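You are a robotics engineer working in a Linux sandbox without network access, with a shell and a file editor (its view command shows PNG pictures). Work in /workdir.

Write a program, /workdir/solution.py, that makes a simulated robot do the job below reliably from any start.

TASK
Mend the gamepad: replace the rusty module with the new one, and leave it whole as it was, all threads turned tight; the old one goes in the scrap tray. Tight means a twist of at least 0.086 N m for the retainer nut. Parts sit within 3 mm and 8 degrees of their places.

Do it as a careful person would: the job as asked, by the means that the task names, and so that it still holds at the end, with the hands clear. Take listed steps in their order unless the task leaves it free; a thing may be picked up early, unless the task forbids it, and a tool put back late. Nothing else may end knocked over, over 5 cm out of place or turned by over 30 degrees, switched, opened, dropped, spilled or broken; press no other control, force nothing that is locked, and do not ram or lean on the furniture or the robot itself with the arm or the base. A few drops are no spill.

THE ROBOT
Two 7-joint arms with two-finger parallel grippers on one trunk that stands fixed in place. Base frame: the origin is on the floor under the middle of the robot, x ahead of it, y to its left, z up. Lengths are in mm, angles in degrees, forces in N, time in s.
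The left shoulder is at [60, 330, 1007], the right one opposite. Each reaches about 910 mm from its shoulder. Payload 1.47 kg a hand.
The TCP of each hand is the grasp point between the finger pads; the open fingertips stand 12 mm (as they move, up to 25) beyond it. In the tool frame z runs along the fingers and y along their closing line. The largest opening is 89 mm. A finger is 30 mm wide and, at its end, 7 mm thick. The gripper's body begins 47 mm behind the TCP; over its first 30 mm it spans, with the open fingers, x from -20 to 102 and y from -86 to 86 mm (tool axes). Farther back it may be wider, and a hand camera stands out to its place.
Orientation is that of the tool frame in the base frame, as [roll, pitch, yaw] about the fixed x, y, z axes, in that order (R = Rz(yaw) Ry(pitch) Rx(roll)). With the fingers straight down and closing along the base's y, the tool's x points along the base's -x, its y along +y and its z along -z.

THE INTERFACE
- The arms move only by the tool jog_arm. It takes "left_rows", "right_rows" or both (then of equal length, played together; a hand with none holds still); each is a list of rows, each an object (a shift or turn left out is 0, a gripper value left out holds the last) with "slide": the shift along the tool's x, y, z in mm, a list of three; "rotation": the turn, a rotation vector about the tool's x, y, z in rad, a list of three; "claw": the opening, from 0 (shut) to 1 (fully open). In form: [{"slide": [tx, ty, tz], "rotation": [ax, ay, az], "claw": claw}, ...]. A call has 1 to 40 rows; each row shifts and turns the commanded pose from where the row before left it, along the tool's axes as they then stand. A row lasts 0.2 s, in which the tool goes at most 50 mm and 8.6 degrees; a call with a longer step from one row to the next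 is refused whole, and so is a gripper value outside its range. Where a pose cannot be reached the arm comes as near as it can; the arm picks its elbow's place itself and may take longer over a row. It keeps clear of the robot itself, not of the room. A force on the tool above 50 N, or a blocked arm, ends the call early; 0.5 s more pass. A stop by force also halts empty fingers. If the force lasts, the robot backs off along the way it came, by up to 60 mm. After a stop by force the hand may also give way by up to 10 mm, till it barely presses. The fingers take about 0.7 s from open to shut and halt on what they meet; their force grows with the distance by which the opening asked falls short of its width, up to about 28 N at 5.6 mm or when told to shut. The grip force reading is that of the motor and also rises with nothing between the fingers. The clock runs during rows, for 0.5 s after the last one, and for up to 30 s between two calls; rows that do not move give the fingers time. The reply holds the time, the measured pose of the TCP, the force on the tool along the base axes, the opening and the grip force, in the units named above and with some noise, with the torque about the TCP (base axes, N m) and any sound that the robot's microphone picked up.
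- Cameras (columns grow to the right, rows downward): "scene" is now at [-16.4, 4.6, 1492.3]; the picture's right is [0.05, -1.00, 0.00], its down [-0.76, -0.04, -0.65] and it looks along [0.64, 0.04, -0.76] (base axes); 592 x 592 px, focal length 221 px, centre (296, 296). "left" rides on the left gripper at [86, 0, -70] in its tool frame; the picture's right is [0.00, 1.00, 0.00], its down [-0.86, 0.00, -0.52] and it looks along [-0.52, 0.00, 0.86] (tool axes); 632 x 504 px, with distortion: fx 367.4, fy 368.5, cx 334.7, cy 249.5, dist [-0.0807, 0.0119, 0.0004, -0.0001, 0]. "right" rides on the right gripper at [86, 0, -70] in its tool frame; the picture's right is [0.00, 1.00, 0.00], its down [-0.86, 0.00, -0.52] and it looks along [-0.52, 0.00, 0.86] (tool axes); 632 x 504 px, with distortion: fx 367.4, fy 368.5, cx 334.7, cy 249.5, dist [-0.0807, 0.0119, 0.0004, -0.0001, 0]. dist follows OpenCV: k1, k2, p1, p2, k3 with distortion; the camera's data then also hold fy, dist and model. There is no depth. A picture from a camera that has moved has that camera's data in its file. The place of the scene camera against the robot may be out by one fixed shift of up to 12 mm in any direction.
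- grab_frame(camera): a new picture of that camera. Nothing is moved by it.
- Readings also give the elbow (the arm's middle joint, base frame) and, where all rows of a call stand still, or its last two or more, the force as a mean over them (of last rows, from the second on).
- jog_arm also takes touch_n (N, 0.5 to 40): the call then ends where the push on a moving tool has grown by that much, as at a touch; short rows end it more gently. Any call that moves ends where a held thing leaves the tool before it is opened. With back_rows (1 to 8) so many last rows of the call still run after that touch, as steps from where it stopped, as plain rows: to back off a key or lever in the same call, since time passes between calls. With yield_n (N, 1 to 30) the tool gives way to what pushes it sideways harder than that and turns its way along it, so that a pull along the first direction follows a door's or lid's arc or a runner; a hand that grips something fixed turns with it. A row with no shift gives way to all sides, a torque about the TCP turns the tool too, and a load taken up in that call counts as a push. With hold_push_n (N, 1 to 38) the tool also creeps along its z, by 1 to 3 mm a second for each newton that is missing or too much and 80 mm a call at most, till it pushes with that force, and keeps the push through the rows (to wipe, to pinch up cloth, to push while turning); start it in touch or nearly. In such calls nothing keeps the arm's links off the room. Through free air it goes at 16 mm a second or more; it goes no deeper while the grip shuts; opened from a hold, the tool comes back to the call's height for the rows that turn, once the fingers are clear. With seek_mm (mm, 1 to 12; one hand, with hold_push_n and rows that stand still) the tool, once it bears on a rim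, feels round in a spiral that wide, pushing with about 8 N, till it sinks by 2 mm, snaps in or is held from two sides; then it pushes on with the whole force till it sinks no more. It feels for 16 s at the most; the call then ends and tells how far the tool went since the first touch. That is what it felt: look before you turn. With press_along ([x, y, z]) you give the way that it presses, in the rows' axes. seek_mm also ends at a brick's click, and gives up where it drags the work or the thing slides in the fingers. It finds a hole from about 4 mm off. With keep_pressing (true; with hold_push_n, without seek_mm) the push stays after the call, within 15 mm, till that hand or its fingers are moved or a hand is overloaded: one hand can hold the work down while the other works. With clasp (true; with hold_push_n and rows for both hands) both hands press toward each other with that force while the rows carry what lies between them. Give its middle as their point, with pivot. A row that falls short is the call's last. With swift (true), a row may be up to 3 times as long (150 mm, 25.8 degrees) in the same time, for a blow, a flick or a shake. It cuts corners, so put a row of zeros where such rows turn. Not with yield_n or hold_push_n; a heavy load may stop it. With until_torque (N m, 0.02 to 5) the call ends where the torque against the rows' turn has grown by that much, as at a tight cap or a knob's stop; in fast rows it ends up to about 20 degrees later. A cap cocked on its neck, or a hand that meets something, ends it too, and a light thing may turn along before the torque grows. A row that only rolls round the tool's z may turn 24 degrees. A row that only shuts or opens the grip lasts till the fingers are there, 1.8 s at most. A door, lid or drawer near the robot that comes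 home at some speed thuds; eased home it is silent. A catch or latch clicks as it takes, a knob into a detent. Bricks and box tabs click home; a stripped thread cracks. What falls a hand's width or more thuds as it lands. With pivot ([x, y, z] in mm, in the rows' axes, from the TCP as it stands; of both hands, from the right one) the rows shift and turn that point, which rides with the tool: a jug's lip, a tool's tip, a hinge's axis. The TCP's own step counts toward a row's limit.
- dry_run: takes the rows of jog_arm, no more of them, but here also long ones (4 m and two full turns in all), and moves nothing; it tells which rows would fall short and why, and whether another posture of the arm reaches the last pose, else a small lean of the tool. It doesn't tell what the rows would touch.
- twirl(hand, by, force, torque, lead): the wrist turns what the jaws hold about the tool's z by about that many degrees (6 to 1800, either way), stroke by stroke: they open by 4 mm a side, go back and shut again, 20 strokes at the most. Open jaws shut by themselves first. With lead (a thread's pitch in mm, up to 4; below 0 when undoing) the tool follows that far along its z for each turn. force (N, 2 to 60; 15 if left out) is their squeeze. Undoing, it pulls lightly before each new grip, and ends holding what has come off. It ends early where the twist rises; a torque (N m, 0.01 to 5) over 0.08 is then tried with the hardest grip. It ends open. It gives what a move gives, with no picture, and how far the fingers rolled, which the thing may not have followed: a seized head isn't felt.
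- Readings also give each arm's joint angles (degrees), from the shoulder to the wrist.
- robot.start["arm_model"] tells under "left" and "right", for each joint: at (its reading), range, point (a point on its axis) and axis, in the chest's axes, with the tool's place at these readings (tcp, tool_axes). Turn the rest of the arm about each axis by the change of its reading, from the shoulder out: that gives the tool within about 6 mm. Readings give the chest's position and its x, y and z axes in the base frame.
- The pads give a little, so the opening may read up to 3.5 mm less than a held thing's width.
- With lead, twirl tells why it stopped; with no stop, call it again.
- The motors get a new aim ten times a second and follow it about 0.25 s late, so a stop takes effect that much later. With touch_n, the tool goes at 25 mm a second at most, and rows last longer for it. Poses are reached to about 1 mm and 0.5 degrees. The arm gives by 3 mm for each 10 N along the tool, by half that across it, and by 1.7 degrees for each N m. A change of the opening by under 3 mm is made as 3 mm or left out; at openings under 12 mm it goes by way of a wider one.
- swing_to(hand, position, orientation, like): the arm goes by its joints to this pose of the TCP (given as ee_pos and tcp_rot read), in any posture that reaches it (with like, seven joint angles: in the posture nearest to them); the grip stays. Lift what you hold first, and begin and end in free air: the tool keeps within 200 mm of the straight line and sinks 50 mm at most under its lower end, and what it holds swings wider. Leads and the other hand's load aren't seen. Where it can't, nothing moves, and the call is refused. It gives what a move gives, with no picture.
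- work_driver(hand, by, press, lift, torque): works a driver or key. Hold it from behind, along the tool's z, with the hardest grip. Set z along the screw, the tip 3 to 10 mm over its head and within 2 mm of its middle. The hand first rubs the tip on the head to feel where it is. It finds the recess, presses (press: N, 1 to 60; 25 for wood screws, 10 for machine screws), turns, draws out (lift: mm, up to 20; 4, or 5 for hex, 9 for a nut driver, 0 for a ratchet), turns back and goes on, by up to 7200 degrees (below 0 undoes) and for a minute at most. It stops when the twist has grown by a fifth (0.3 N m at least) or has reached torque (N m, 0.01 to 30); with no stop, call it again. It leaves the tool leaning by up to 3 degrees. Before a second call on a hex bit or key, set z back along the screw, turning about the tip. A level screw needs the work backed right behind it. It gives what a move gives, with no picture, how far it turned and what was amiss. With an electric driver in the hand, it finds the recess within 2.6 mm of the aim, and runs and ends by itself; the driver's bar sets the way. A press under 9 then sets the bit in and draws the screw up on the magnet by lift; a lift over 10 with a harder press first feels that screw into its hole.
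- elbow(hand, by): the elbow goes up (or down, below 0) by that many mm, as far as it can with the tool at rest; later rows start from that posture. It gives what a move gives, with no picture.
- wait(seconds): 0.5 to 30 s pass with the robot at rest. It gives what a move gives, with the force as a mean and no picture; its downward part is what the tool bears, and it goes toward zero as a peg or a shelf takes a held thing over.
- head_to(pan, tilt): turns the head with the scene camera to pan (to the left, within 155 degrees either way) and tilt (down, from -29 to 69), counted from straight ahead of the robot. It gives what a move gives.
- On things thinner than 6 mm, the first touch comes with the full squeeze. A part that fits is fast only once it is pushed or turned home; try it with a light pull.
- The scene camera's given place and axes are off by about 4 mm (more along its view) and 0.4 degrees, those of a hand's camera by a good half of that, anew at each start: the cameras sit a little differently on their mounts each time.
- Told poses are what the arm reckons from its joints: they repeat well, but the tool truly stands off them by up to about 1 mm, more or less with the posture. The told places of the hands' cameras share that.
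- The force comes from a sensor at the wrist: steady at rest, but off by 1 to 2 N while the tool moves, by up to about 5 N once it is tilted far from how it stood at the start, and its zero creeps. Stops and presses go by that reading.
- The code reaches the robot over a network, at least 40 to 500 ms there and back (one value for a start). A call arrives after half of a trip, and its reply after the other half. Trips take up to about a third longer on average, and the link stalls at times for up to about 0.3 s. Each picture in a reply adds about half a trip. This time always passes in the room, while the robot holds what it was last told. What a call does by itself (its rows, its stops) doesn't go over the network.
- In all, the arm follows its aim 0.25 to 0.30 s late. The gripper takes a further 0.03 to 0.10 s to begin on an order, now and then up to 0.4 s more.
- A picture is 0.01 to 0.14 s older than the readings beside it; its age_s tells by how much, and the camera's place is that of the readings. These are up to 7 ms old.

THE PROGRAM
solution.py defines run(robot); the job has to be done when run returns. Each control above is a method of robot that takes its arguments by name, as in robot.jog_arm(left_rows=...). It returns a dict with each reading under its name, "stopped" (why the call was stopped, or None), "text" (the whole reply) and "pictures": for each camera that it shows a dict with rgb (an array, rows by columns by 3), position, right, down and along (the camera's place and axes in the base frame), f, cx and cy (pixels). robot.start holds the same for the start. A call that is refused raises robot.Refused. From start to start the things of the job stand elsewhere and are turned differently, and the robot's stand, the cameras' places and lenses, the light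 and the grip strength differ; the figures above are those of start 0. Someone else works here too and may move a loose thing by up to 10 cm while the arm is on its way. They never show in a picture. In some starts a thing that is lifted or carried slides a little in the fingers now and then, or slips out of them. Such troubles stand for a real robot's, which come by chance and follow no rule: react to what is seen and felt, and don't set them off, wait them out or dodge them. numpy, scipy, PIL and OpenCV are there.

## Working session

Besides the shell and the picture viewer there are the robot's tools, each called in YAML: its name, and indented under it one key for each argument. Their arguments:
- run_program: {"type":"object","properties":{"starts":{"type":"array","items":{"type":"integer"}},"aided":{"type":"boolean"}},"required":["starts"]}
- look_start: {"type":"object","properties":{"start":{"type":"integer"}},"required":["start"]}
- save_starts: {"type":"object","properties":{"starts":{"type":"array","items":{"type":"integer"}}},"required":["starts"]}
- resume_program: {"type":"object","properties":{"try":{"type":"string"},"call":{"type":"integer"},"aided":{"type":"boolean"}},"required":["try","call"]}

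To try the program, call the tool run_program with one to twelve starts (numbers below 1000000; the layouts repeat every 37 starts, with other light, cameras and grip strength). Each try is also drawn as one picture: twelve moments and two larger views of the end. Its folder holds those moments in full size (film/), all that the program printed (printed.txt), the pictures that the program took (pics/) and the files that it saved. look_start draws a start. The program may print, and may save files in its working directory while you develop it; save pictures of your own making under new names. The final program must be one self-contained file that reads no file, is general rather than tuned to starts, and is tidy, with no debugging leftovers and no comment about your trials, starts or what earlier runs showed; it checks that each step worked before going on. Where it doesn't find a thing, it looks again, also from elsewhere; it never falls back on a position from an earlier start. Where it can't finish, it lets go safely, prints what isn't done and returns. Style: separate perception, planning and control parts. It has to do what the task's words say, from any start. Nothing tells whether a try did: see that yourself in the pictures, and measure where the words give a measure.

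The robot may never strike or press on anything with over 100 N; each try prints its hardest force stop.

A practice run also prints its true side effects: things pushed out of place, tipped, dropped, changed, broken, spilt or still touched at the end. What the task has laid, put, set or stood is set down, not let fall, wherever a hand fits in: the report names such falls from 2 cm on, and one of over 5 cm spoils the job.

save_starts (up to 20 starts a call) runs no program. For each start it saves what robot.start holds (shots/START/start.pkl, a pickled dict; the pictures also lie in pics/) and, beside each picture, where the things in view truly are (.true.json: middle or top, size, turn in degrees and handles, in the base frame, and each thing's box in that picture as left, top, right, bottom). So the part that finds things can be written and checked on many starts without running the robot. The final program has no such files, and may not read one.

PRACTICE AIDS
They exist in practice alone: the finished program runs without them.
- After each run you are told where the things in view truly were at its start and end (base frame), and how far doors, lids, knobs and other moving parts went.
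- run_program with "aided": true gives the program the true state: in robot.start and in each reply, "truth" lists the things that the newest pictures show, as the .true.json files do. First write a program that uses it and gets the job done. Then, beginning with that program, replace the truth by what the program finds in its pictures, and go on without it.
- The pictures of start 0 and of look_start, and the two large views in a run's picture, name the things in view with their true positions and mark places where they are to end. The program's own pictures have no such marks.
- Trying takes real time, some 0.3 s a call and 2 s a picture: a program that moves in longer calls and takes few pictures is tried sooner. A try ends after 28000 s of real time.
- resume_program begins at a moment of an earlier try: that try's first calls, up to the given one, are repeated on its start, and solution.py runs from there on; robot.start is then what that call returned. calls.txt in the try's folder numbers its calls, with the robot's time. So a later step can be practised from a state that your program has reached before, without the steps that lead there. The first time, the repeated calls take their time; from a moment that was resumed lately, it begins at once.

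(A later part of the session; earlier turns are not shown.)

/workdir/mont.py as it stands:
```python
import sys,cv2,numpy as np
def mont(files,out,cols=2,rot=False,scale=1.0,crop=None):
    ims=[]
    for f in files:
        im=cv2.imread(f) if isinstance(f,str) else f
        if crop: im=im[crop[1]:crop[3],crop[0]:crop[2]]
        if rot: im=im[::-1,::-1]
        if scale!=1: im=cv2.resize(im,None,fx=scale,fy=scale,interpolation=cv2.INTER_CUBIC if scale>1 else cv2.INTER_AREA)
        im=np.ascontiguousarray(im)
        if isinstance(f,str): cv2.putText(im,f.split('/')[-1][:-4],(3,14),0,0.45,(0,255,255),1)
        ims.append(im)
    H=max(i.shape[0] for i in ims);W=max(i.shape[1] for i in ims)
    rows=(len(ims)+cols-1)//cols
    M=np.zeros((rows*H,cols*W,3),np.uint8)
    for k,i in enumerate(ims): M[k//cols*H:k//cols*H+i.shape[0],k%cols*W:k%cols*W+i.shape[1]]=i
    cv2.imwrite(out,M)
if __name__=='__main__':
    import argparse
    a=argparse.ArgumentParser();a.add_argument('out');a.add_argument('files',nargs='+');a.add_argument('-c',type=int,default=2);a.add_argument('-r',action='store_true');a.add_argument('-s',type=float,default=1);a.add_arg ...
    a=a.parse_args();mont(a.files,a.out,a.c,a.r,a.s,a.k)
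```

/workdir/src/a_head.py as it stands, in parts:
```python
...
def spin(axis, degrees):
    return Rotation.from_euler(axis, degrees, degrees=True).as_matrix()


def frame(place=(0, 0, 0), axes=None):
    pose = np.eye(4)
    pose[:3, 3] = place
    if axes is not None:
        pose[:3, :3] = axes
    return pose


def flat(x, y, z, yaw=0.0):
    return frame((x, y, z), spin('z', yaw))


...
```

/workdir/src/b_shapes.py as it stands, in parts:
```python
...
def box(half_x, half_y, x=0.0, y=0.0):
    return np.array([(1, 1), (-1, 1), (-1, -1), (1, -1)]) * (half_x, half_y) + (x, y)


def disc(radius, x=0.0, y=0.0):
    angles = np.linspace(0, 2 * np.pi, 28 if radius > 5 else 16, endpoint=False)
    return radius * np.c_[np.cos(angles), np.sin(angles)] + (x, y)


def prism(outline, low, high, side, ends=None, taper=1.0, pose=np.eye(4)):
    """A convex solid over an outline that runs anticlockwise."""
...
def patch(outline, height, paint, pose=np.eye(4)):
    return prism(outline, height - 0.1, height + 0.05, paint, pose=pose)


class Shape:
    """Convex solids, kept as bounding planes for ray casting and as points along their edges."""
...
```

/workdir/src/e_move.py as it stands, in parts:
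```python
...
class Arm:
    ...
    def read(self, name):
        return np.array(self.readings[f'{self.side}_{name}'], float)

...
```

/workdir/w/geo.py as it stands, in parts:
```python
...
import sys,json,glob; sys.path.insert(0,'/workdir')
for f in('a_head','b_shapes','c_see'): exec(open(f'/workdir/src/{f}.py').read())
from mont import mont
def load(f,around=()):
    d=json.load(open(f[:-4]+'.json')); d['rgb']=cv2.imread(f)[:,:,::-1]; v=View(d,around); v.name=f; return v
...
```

View /workdir/v/a.png

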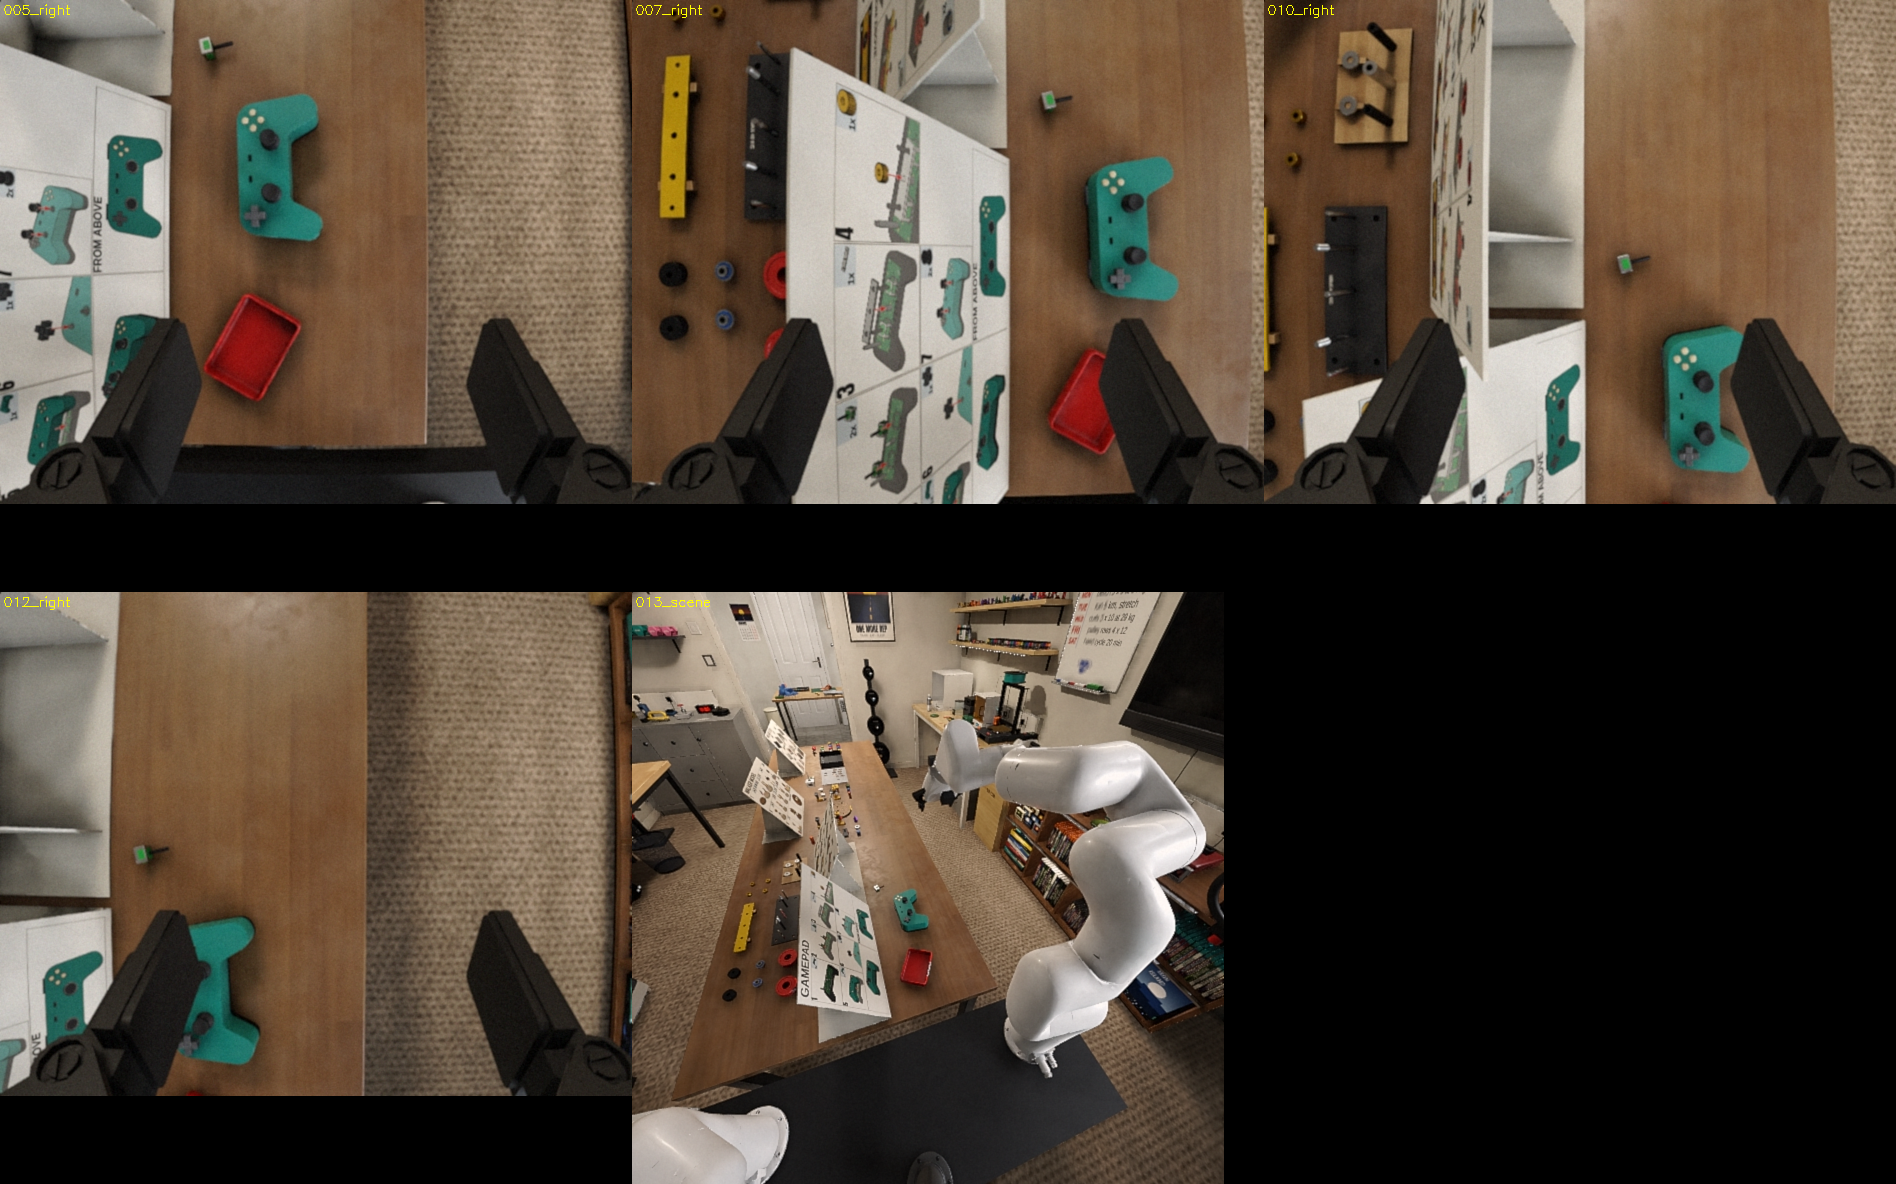

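run_program:
  starts: [0,3,4,14,15,21,23,26,36,48]

```text
start 0: the program ran to its end; ended at 17 s after 11 calls; force stops 0; side effects: none; picture: runs/022_start0/film.png
truly, at the start (base frame, mm): gamepad body middle [634.0, -49.0, 766.0], turned -58.0 degrees; module middle [783.0, -92.0, 750.0], turned -171.0 degrees; top shell middle [634.0, -49.0, 770.0], turned -58.0 degrees; direction cross middle [629.0, 13.0, 791.0], turned -58.0 degrees; thumb cap middle [626.0, -19.0, 795.0], turned -58.0 degrees; thumb cap middle [658.0, -70.0, 795.0], turned -58.0 degrees; scrap tray top [503.0, 95.0, 744.0], turned -124.0 degrees; scrap tray middle [503.0, 95.0, 751.0], turned -124.0 degrees; leaflet middle [727.0, 197.0, 873.0], turned -45.0 degrees
truly, at the end (base frame, mm): gamepad body middle [634.0, -49.0, 766.0], turned -58.0 degrees; module middle [783.0, -92.0, 750.0], turned -171.0 degrees; top shell middle [634.0, -49.0, 770.0], turned -58.0 degrees; direction cross middle [629.0, 13.0, 791.0], turned -58.0 degrees; thumb cap middle [626.0, -19.0, 795.0], turned -58.0 degrees; thumb cap middle [658.0, -70.0, 795.0], turned -58.0 degrees; scrap tray top [503.0, 95.0, 744.0], turned -124.0 degrees
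[  58.4  -46.4  -45.2  115.7  -31.1   99.3 -161.8] [  -5.9  508.1 1235.8]

start 3: the program ran to its end; ended at 16 s after 11 calls; force stops 0; side effects: none; picture: runs/022_start3/film.png
truly, at the start (base frame, mm): gamepad body middle [522.0, 7.0, 766.0], turned -59.0 degrees; module middle [839.0, -87.0, 750.0], turned -156.0 degrees; top shell middle [522.0, 7.0, 770.0], turned -59.0 degrees; direction cross middle [517.0, 68.0, 791.0], turned -59.0 degrees; thumb cap middle [514.0, 37.0, 795.0], turned -59.0 degrees; thumb cap middle [545.0, -14.0, 795.0], turned -59.0 degrees; scrap tray top [633.0, 81.0, 744.0], turned -51.0 degrees; scrap tray middle [633.0, 81.0, 751.0], turned -51.0 degrees; leaflet middle [763.0, 233.0, 873.0], turned -45.0 degrees
truly, at the end (base frame, mm): gamepad body middle [522.0, 7.0, 766.0], turned -59.0 degrees; module middle [839.0, -87.0, 750.0], turned -156.0 degrees; top shell middle [522.0, 7.0, 770.0], turned -59.0 degrees; direction cross middle [517.0, 68.0, 791.0], turned -59.0 degrees; thumb cap middle [514.0, 37.0, 795.0], turned -59.0 degrees; thumb cap middle [545.0, -14.0, 795.0], turned -59.0 degrees; scrap tray top [633.0, 81.0, 744.0], turned -51.0 degrees
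[  57.7  -45.6  -44.8  115.5  -30.6   98.9 -162.3] [  -7.   505.  1238.9]

start 4: the program ran to its end; ended at 17 s after 11 calls; force stops 0; side effects: none; picture: runs/022_start4/film.png
truly, at the start (base frame, mm): gamepad body middle [699.0, -158.0, 766.0], turned -127.0 degrees; module middle [653.0, -87.0, 750.0], turned -131.0 degrees; top shell middle [699.0, -158.0, 770.0], turned -127.0 degrees; direction cross middle [754.0, -130.0, 791.0], turned -127.0 degrees; thumb cap middle [724.0, -139.0, 795.0], turned -127.0 degrees; thumb cap middle [688.0, -187.0, 795.0], turned -127.0 degrees; scrap tray top [570.0, -2.0, 744.0], turned 176.0 degrees; scrap tray middle [570.0, -2.0, 751.0], turned 176.0 degrees; leaflet middle [763.0, 162.0, 873.0], turned -45.0 degrees
truly, at the end (base frame, mm): gamepad body middle [699.0, -158.0, 766.0], turned -127.0 degrees; module middle [653.0, -87.0, 750.0], turned -131.0 degrees; top shell middle [699.0, -158.0, 770.0], turned -127.0 degrees; direction cross middle [754.0, -130.0, 791.0], turned -127.0 degrees; thumb cap middle [724.0, -139.0, 795.0], turned -127.0 degrees; thumb cap middle [688.0, -187.0, 795.0], turned -127.0 degrees; scrap tray top [570.0, -2.0, 744.0], turned 176.0 degrees
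[  35.4  -34.   -35.1  117.3  -18.8   91.5 -175.3] [ -27.1  429.1 1273.9]

start 14: the program ran to its end; ended at 16 s after 11 calls; force stops 0; side effects: none; picture: runs/022_start14/film.png
truly, at the start (base frame, mm): gamepad body middle [653.0, -159.0, 766.0], turned -43.0 degrees; module middle [444.0, -82.0, 750.0], turned -29.0 degrees; top shell middle [653.0, -159.0, 770.0], turned -43.0 degrees; direction cross middle [632.0, -101.0, 791.0], turned -43.0 degrees; thumb cap middle [637.0, -132.0, 795.0], turned -43.0 degrees; thumb cap middle [681.0, -173.0, 795.0], turned -43.0 degrees; scrap tray top [488.0, 71.0, 744.0], turned 56.0 degrees; scrap tray middle [488.0, 71.0, 751.0], turned 56.0 degrees; leaflet middle [692.0, 162.0, 873.0], turned -45.0 degrees
truly, at the end (base frame, mm): gamepad body middle [653.0, -159.0, 766.0], turned -43.0 degrees; module middle [444.0, -82.0, 750.0], turned -29.0 degrees; top shell middle [653.0, -159.0, 770.0], turned -43.0 degrees; direction cross middle [632.0, -101.0, 791.0], turned -43.0 degrees; thumb cap middle [637.0, -132.0, 795.0], turned -43.0 degrees; thumb cap middle [681.0, -173.0, 795.0], turned -43.0 degrees; scrap tray top [488.0, 71.0, 744.0], turned 56.0 degrees; leaflet middle [1002.0, -144.0, 873.0], turned 135.0 degrees
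[  42.6  -37.1  -38.9  116.9  -22.3   93.3 -171.4] [ -24.2  452.2 1265.1]

start 15: the program ran to its end; ended at 15 s after 11 calls; force stops 0; side effects: none; picture: runs/022_start15/film.png
truly, at the start (base frame, mm): gamepad body middle [513.0, 38.0, 766.0], turned -35.0 degrees; module middle [729.0, -188.0, 750.0], turned -130.0 degrees; top shell middle [513.0, 38.0, 770.0], turned -35.0 degrees; direction cross middle [484.0, 93.0, 791.0], turned -35.0 degrees; thumb cap middle [494.0, 63.0, 795.0], turned -35.0 degrees; thumb cap middle [543.0, 29.0, 795.0], turned -35.0 degrees; scrap tray top [612.0, -126.0, 744.0], turned -32.0 degrees; leaflet middle [692.0, 162.0, 873.0], turned -45.0 degrees; scrap tray middle [612.0, -126.0, 751.0], turned -32.0 degrees
truly, at the end (base frame, mm): gamepad body middle [513.0, 38.0, 766.0], turned -35.0 degrees; module middle [729.0, -188.0, 750.0], turned -130.0 degrees; top shell middle [513.0, 38.0, 770.0], turned -35.0 degrees; direction cross middle [484.0, 93.0, 791.0], turned -35.0 degrees; thumb cap middle [494.0, 63.0, 795.0], turned -35.0 degrees; thumb cap middle [543.0, 29.0, 795.0], turned -35.0 degrees; scrap tray top [612.0, -126.0, 744.0], turned -32.0 degrees; scrap tray middle [612.0, -126.0, 751.0], turned -32.0 degrees; leaflet middle [1002.0, -144.0, 873.0], turned 135.0 degrees
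[  70.9  -56.1  -46.7  114.5  -39.1  106.7 -152.8] [  23.  553. 1200.]

start 21: the program ran to its end; ended at 16 s after 11 calls; force stops 0; side effects: none; picture: runs/022_start21/film.png
truly, at the start (base frame, mm): gamepad body middle [668.0, 15.0, 766.0], turned -90.0 degrees; module middle [848.0, -215.0, 750.0], turned -138.0 degrees; top shell middle [668.0, 15.0, 770.0], turned -90.0 degrees; direction cross middle [696.0, 70.0, 791.0], turned -90.0 degrees; thumb cap middle [677.0, 45.0, 795.0], turned -90.0 degrees; thumb cap middle [678.0, -15.0, 795.0], turned -90.0 degrees; scrap tray top [609.0, 215.0, 744.0], turned -50.0 degrees; scrap tray middle [609.0, 215.0, 751.0], turned -50.0 degrees
truly, at the end (base frame, mm): gamepad body middle [668.0, 15.0, 766.0], turned -90.0 degrees; module middle [848.0, -215.0, 750.0], turned -138.0 degrees; top shell middle [668.0, 15.0, 770.0], turned -90.0 degrees; direction cross middle [696.0, 70.0, 791.0], turned -90.0 degrees; thumb cap middle [677.0, 45.0, 795.0], turned -90.0 degrees; thumb cap middle [678.0, -15.0, 795.0], turned -90.0 degrees; scrap tray top [609.0, 215.0, 744.0], turned -50.0 degrees
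[  46.5  -39.1  -40.8  116.6  -24.4   94.5 -169.3] [ -20.9  465.  1258.9]

start 23: the program ran to its end; ended at 19 s after 11 calls; force stops 0; side effects: none; picture: runs/022_start23/film.png
truly, at the start (base frame, mm): gamepad body middle [669.0, -225.0, 766.0], turned -19.0 degrees; module middle [617.0, -349.0, 750.0], turned 41.0 degrees; top shell middle [669.0, -225.0, 770.0], turned -19.0 degrees; direction cross middle [626.0, -181.0, 791.0], turned -19.0 degrees; thumb cap middle [643.0, -207.0, 795.0], turned -19.0 degrees; thumb cap middle [700.0, -226.0, 795.0], turned -19.0 degrees; scrap tray top [541.0, -78.0, 744.0], turned 100.0 degrees; scrap tray middle [541.0, -78.0, 751.0], turned 100.0 degrees; leaflet middle [727.0, 56.0, 873.0], turned -45.0 degrees
truly, at the end (base frame, mm): gamepad body middle [669.0, -225.0, 766.0], turned -19.0 degrees; module middle [617.0, -349.0, 750.0], turned 41.0 degrees; top shell middle [669.0, -225.0, 770.0], turned -19.0 degrees; direction cross middle [626.0, -181.0, 791.0], turned -19.0 degrees; thumb cap middle [643.0, -207.0, 795.0], turned -19.0 degrees; thumb cap middle [700.0, -226.0, 795.0], turned -19.0 degrees; scrap tray top [541.0, -78.0, 744.0], turned 100.0 degrees; scrap tray middle [541.0, -78.0, 751.0], turned 100.0 degrees; leaflet middle [727.0, 56.0, 873.0], turned -45.0 degrees
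[  35.6  -33.9  -35.4  117.1  -18.8   91.5 -175.4] [ -25.9  429.  1274.1]

start 26: the program ran to its end; ended at 17 s after 11 calls; force stops 0; side effects: none; picture: runs/022_start26/film.png
truly, at the start (base frame, mm): gamepad body middle [693.0, 12.0, 766.0], turned 7.0 degrees; module middle [554.0, 15.0, 750.0], turned -136.0 degrees; top shell middle [693.0, 12.0, 770.0], turned 7.0 degrees; direction cross middle [634.0, 33.0, 791.0], turned 7.0 degrees; thumb cap middle [662.0, 17.0, 795.0], turned 7.0 degrees; thumb cap middle [721.0, 24.0, 795.0], turned 7.0 degrees; scrap tray top [432.0, -22.0, 744.0], turned -9.0 degrees; leaflet middle [575.0, 254.0, 873.0], turned 0.0 degrees; scrap tray middle [432.0, -22.0, 751.0], turned -9.0 degrees; pulley sheave middle [545.0, 435.0, 749.0], turned 180.0 degrees; flanged bearing middle [583.0, 520.0, 748.0], turned 180.0 degrees; flanged bearing middle [645.0, 520.0, 748.0], turned 180.0 degrees
truly, at the end (base frame, mm): gamepad body middle [693.0, 12.0, 766.0], turned 7.0 degrees; module middle [554.0, 15.0, 750.0], turned -136.0 degrees; top shell middle [693.0, 12.0, 770.0], turned 7.0 degrees; direction cross middle [634.0, 33.0, 791.0], turned 7.0 degrees; thumb cap middle [662.0, 17.0, 795.0], turned 7.0 degrees; thumb cap middle [721.0, 24.0, 795.0], turned 7.0 degrees; scrap tray top [432.0, -22.0, 744.0], turned -9.0 degrees; leaflet middle [575.0, 254.0, 873.0], turned 0.0 degrees; pulley sheave middle [545.0, 435.0, 749.0], turned 180.0 degrees; flanged bearing middle [583.0, 520.0, 748.0], turned 180.0 degrees; knurled nut middle [570.0, 595.0, 747.0], turned -180.0 degrees
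[  60.5  -47.9  -45.5  115.6  -32.5  100.3 -160.3] [  -1.9  516.1 1231.1]

start 36: the program ran to its end; ended at 22 s after 11 calls; force stops 0; side effects: none; picture: runs/022_start36/film.png
truly, at the start (base frame, mm): gamepad body middle [649.0, -238.0, 766.0], turned -53.0 degrees; module middle [822.0, -354.0, 750.0], turned 84.0 degrees; top shell middle [649.0, -238.0, 770.0], turned -53.0 degrees; direction cross middle [639.0, -177.0, 791.0], turned -53.0 degrees; thumb cap middle [638.0, -209.0, 795.0], turned -53.0 degrees; thumb cap middle [674.0, -257.0, 795.0], turned -53.0 degrees; scrap tray top [578.0, -48.0, 744.0], turned -63.0 degrees; scrap tray middle [578.0, -48.0, 751.0], turned -63.0 degrees; leaflet middle [727.0, 56.0, 873.0], turned -45.0 degrees
truly, at the end (base frame, mm): gamepad body middle [649.0, -238.0, 766.0], turned -53.0 degrees; module middle [822.0, -354.0, 750.0], turned 84.0 degrees; top shell middle [649.0, -238.0, 770.0], turned -53.0 degrees; direction cross middle [639.0, -177.0, 791.0], turned -53.0 degrees; thumb cap middle [638.0, -209.0, 795.0], turned -53.0 degrees; thumb cap middle [674.0, -257.0, 795.0], turned -53.0 degrees; scrap tray top [578.0, -48.0, 744.0], turned -63.0 degrees; leaflet middle [727.0, 56.0, 873.0], turned -45.0 degrees; scrap tray middle [578.0, -48.0, 751.0], turned -63.0 degrees
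[  35.2  -34.   -35.   117.4  -18.7   91.4 -175.4] [ -27.9  429.1 1273.9]

start 48: the program ran to its end; ended at 16 s after 11 calls; force stops 0; side effects: none; picture: runs/022_start48/film.png
truly, at the start (base frame, mm): gamepad body middle [599.0, -63.0, 766.0], turned -87.0 degrees; module middle [877.0, -203.0, 750.0], turned 70.0 degrees; top shell middle [599.0, -63.0, 770.0], turned -87.0 degrees; direction cross middle [623.0, -6.0, 791.0], turned -87.0 degrees; thumb cap middle [606.0, -32.0, 795.0], turned -87.0 degrees; thumb cap middle [610.0, -92.0, 795.0], turned -87.0 degrees; scrap tray top [538.0, 158.0, 744.0], turned -56.0 degrees; scrap tray middle [538.0, 158.0, 751.0], turned -56.0 degrees; leaflet middle [727.0, 197.0, 873.0], turned -45.0 degrees
truly, at the end (base frame, mm): gamepad body middle [599.0, -63.0, 766.0], turned -87.0 degrees; module middle [877.0, -203.0, 750.0], turned 70.0 degrees; top shell middle [599.0, -63.0, 770.0], turned -87.0 degrees; direction cross middle [623.0, -6.0, 791.0], turned -87.0 degrees; thumb cap middle [606.0, -32.0, 795.0], turned -87.0 degrees; thumb cap middle [610.0, -92.0, 795.0], turned -87.0 degrees; scrap tray top [538.0, 158.0, 744.0], turned -56.0 degrees
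[  50.7  -41.2  -42.5  116.3  -26.5   95.9 -166.8] [ -16.  479. 1253.]
```

```bash
cd /workdir; python3 mont.py v/a.png $(for s in 0 3 4 15 21; do ls runs/022_start$s/pics/*_right.png | tail -4; done) -c 4 -s 0.7
```

```text
(no output)
```

View /workdir/v/a.png

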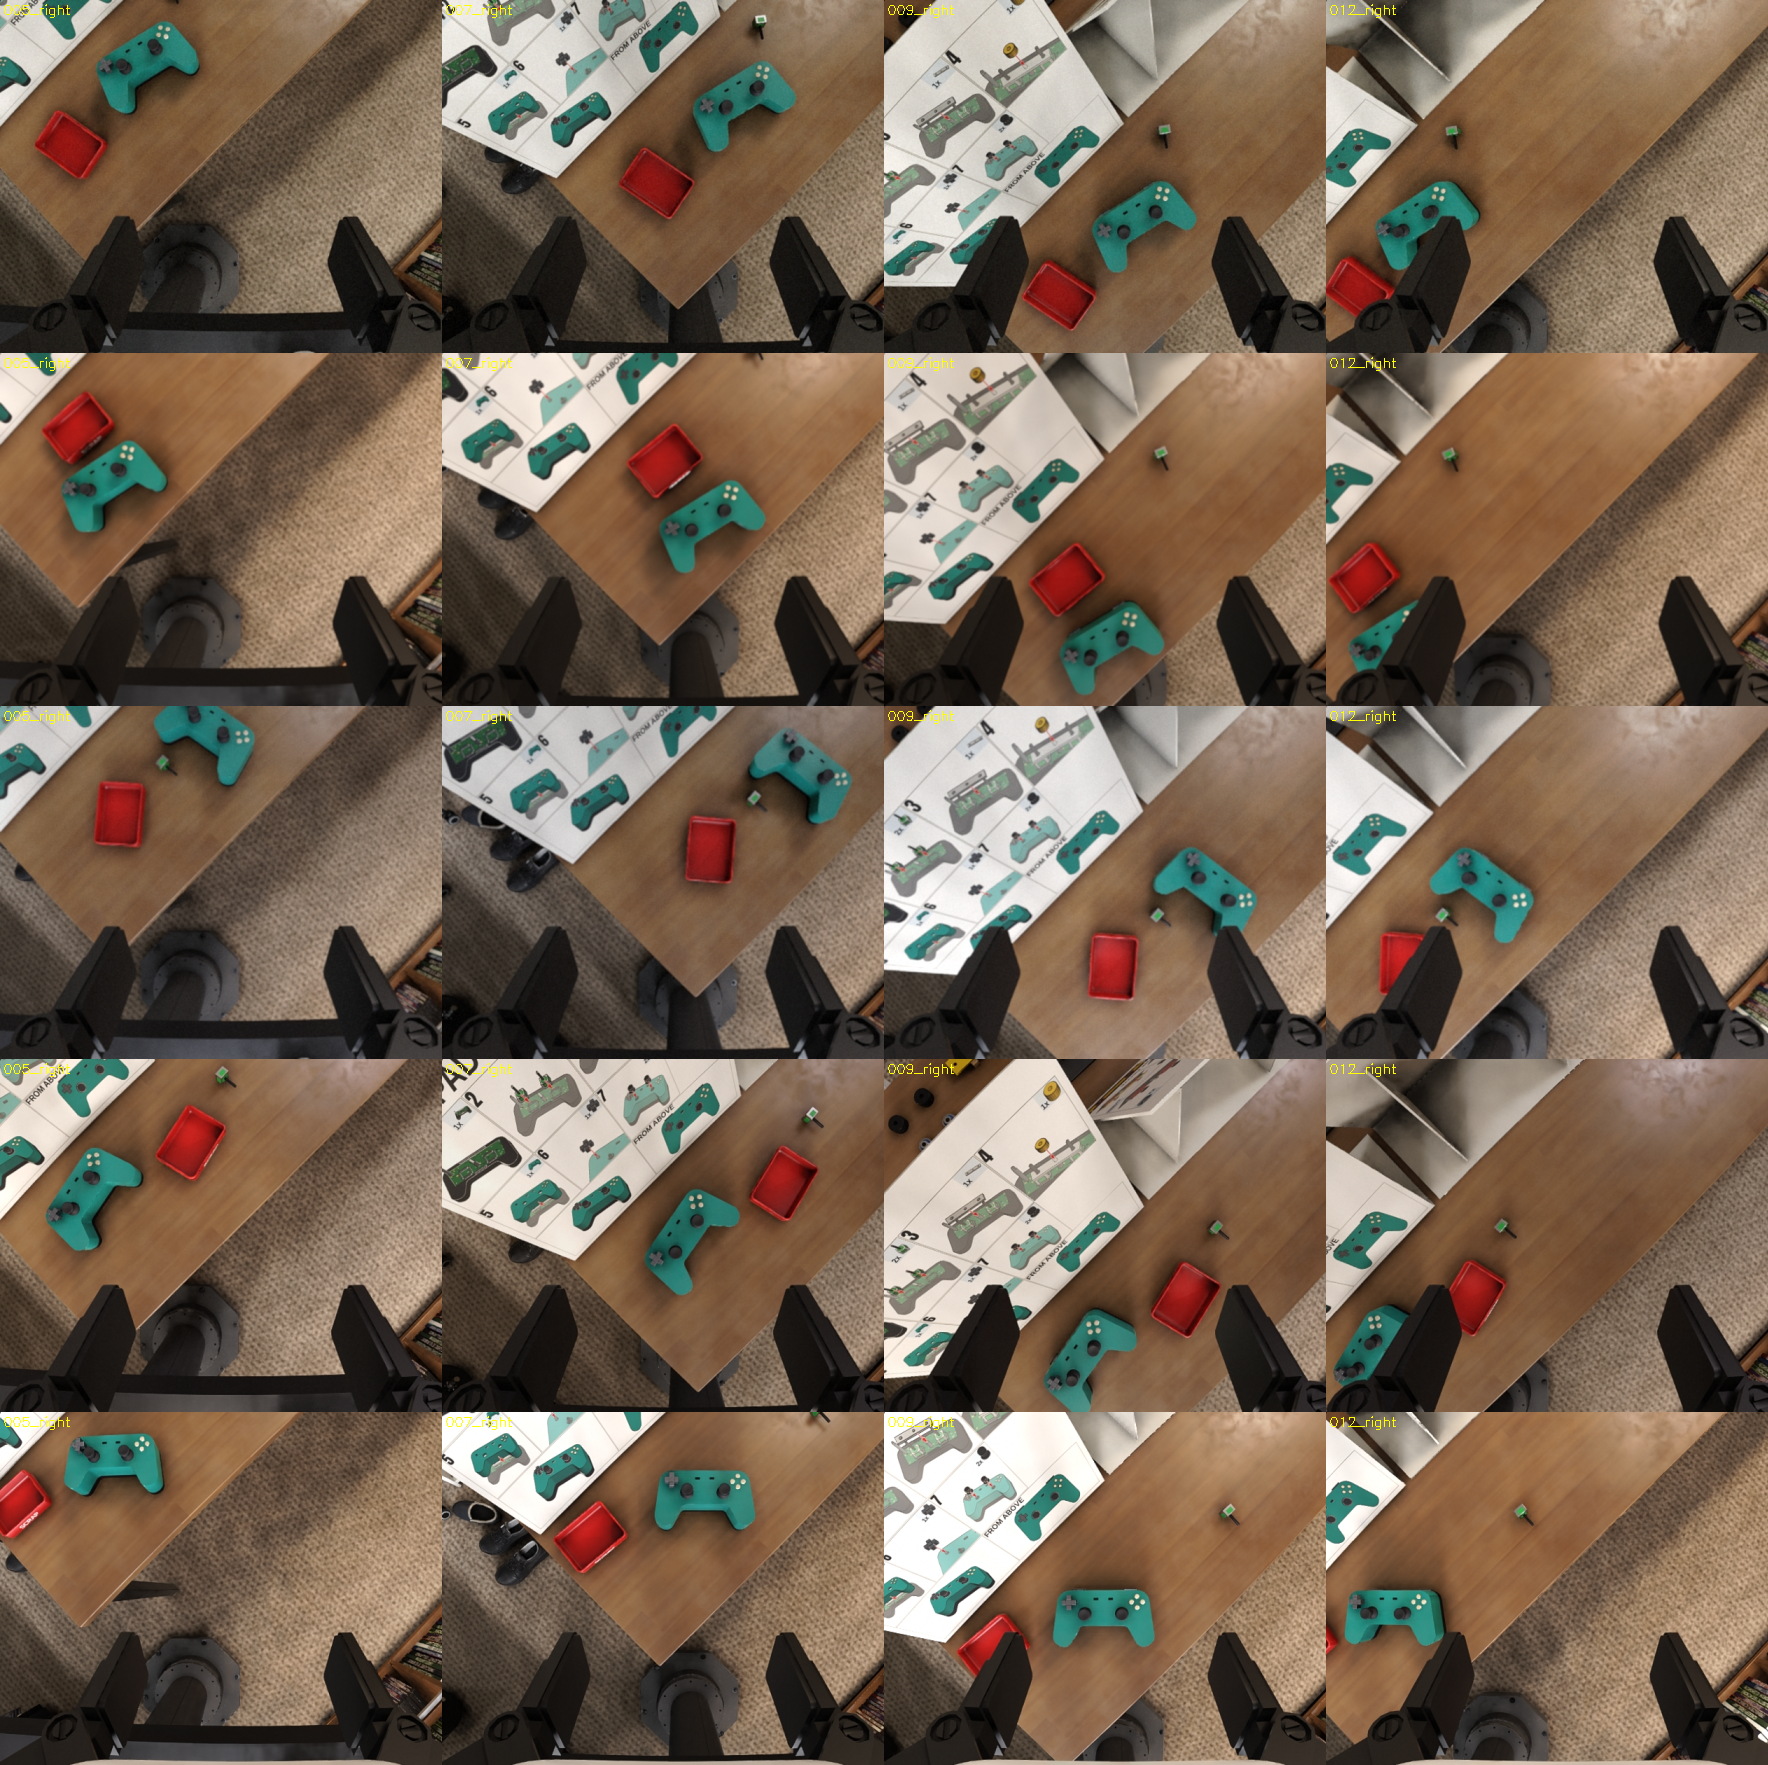

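```bash
cd /workdir; cat >> src/b_shapes.py <<'E'


# The gamepad's own axes: x to its right, y to its back, z up from the bench.
HALF_OUTLINE = np.array([
    (31, -11), (35, -11.5), (38, -13), (41, -16.5), (52.5, -37.3), (55.5, -41.6), (59, -44.1), (63, -45.5),
    (67.5, -45.5), (72, -44.3), (75.7, -42.1), (79.4, -38.9), (82.3, -34.4), (83.4, -29), (82.5, -20),
    (75.9, 25.5), (74.9, 31), (73.2, 35.9), (70, 40.6), (65.8, 44.1), (61, 46.2), (55, 47)])


def casing(inset, low, high, side, ends):
    """The gamepad's outline, split into convex solids."""
    def mirrored(points):
        return points[::-1] * (-1, 1)

    ahead = np.gradient(HALF_OUTLINE, axis=0)
    half = HALF_OUTLINE - inset * ahead[:, ::-1] * (1, -1) / np.linalg.norm(ahead, axis=1, keepdims=True)
    pieces = [half[3:]] + [half[[k, k + 1, -1]] for k in range(3)]
    pieces += [mirrored(piece) for piece in pieces] + [np.vstack([half[[0, -1]], mirrored(half[[0, -1]])])]
    return [prism(piece, low, high, side, ends) for piece in pieces]


def module(metal, lid, mark):
    panels = [patch(box(6, 3.5, 0, 7.5), 10, mark, frame(axes=spin('xz', (90, turn)))) for turn in (0, 90, 180, 270)]
    return Shape([prism(box(10, 10), 0, 14, metal, lid), patch(disc(7.4), 14, mark), *panels,
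                  prism(disc(2.5), 14, 38.5, 'black'), prism(disc(2.5), 38.5, 40, 'black', taper=0.5)])


BODY = Shape([
    *casing(0.6, 2.9, 12.2, 'black', 'black'), prism(box(62, 22, 0, 17), 12.2, 14.4, 'unsure', 'board'),
    prism(box(30, 1, 0, 42), 12, 17, 'black'), prism(box(14, 1, 0, -6.5), 12, 17, 'black'),
    prism(box(12, 2.5, 45, 46), 4, 12, 'unsure'), prism(box(12, 2.5, -45, 46), 4, 12, 'unsure'),
    prism(disc(3.2, -55, 28), 14, 52, 'unsure'), prism(disc(3.6, 0, 9), 14, 40, 'unsure'),
    *[prism(box(9, 1.2, 0, 11.6), 14, 17.3, 'grey', pose=flat(x, 9, 0, turn))
      for x in (-30, 30) for turn in (0, 90, 180, 270)]])
SHELL = Shape([
    *casing(0, 0, 32, 'teal', 'teal'),
    *[prism(disc(3.9, 55 + x, 28 + y), 32, 33.5, 'cream') for x, y in ((9, 0), (-9, 0), (0, 9), (0, -9))],
    *[prism(box(3.75, 1.8, x, 33), 32, 32.75, 'black') for x in (-12, 12)],
    *[patch(disc(6, x, 9), 32, 'black') for x in (-30, 30)], patch(disc(3.5, -55, 28), 32, 'unsure')])
CAP = Shape([prism(disc(11), 0, 1.6, 'black'), prism(disc(5.5), 1.6, 11.4, 'black'),
             prism(disc(9.45), 11.4, 16.4, 'black')], 0.8)
CROSS = Shape([prism(box(11.3, 3.9), 0, 10, 'grey'), prism(box(3.9, 11.3), 0, 10, 'grey')], 0.8)
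NUT = Shape([prism(disc(8.5), 0, 10, 'brass'), patch(disc(2.6), 10, 'unsure')], 0.8)
BAR = Shape([prism(box(41, 9), 0, 4, 'unsure', 'steel'), *[patch(disc(3, x, 0), 4, 'unsure') for x in (-30, 0, 30)]])
SOUND_MODULE, RUSTY_MODULE = module('mirror', 'steel', 'green'), module('unsure', 'rust', 'rust')
TRAY = Shape([prism(box(54, 39), 0, 4, 'red'),
              *[prism(box(55, 2.5, 0, y), 0, 22, 'red') for y in (-37.5, 37.5)],
              *[prism(box(2.5, 40, x, 0), 0, 22, 'red') for x in (-52.5, 52.5)]], 2.5)


def hand_boxes(opening):
    """The hand as boxes (pose in the tool frame, half sizes); the fingers come first."""
    def between(low, high):
        return frame(np.add(low, high) / 2), np.abs(np.subtract(high, low)) / 2

    half, tip = opening / 2, fingertip(opening)
    boxes = []
    for sign in (1, -1):
        boxes += [between((-15.5, sign * half, tip - 42), (15.5, sign * (half + 6.5), tip)),
                  between((-10, sign * half, tip - 42), (10, sign * (half + 13), tip - 8)),
                  between((-13, sign * max(half - 8, 0), -50), (13, sign * (half + 14), tip - 40)),
                  (frame((0, sign * (half + 28.5), tip - 56), spin('x', -sign * 33.7)), np.array([13, 26.5, 7]))]
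    return boxes + [between(*corners) for corners in (
        ((-25, -50, -80), (30, 50, -43)), ((-38, -50, -190), (38, 50, -80)), ((-58, -20, -120), (-33, 20, -82)),
        ((74, -13, -97), (110, 13, -65)), ((36, -5, -124), (80, 5, -88)), ((-45, -45, -290), (45, 45, -190)))]


def fingertip(opening):
    """How far the fingertips stand beyond the TCP."""
    return np.interp(opening, (0, 20, 40, 55, 70, 89), (24.9, 25.7, 24.6, 22.6, 19.2, 12.7))


def hand_shape(opening, count=None):
    return Shape([prism(box(x, y), -z, z, 'unsure', pose=pose) for pose, (x, y, z) in hand_boxes(opening)[:count]], 50)
E
python3 - <<'E'
s=open('/workdir/w/geo.py').read().replace("for f in('a_head','b_shapes','c_see')","for f in[g[13:-3] for g in sorted(glob.glob('/workdir/src/?_*.py'))]")
open('/workdir/w/geo.py','w').write(s)
E
cat > w/m1.py <<'E'
from geo import *
runs=sorted(glob.glob('/workdir/runs/02[12]_start*'))
X,Y=np.meshgrid(np.arange(150,1050,4.),np.arange(-600,450,4.),indexing='ij'); G=np.stack([X,Y,X*0+740],-1)
ims=[]
for r in runs[:12:2]:
    f=sorted(glob.glob(r+'/pics/*_right.png'))[4]; v=load(f)
    g=cv2.GaussianBlur(v.rgb,(0,0),1.5)+5; L=np.log(g); lum=np.log(v.rgb.mean(2)+5)
    band=cv2.GaussianBlur(lum,(0,0),1.3)-cv2.GaussianBlur(lum,(0,0),3); rough=cv2.medianBlur(np.clip(np.abs(band)*4000,0,255).astype(np.uint8),15)
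    sat=L[...,0]-L[...,2]; hue=L[...,0]-2*L[...,1]+L[...,2]
    print(r[-10:],[ (round(float(sat[p]),2),round(float(hue[p]),2),int(rough[p]),g[p].astype(int).tolist()) for p in((200,300),(60,500),(300,600))])
    cm=lambda a,lo,hi:cv2.applyColorMap(np.clip((a-lo)/(hi-lo)*255,0,255).astype(np.uint8),cv2.COLORMAP_TURBO)
    ims+=[v.rgb[...,::-1].astype(np.uint8),cm(sat,0,1.2),cm(hue,-.3,.3),cm(rough,0,120)]
mont(ims,'/workdir/v/a.png',4,scale=.6)
E
cd w; python3 m1.py
```

```text
21_start34 [(0.75, -0.05, 25, [121, 85, 57]), (0.36, -0.03, 115, [148, 126, 103]), (0.39, -0.07, 161, [133, 113, 90])]
22_start14 [(0.79, -0.06, 22, [134, 93, 61]), (0.37, 0.01, 32, [185, 153, 127]), (0.33, -0.03, 113, [173, 148, 124])]
22_start21 [(0.77, -0.06, 17, [153, 107, 71]), (0.54, -0.05, 42, [176, 137, 102]), (0.38, -0.03, 134, [189, 158, 129])]
22_start26 [(0.53, 0.01, 179, [112, 85, 66]), (0.38, -0.02, 109, [178, 148, 122]), (0.8, 0.34, 255, [77, 43, 34])]
22_start36 [(0.77, -0.07, 13, [127, 89, 58]), (0.34, -0.02, 19, [185, 158, 132]), (0.39, -0.05, 136, [164, 138, 111])]
22_start48 [(0.72, -0.1, 23, [140, 103, 68]), (0.37, -0.03, 24, [176, 148, 121]), (0.35, -0.07, 141, [163, 141, 114])]
```

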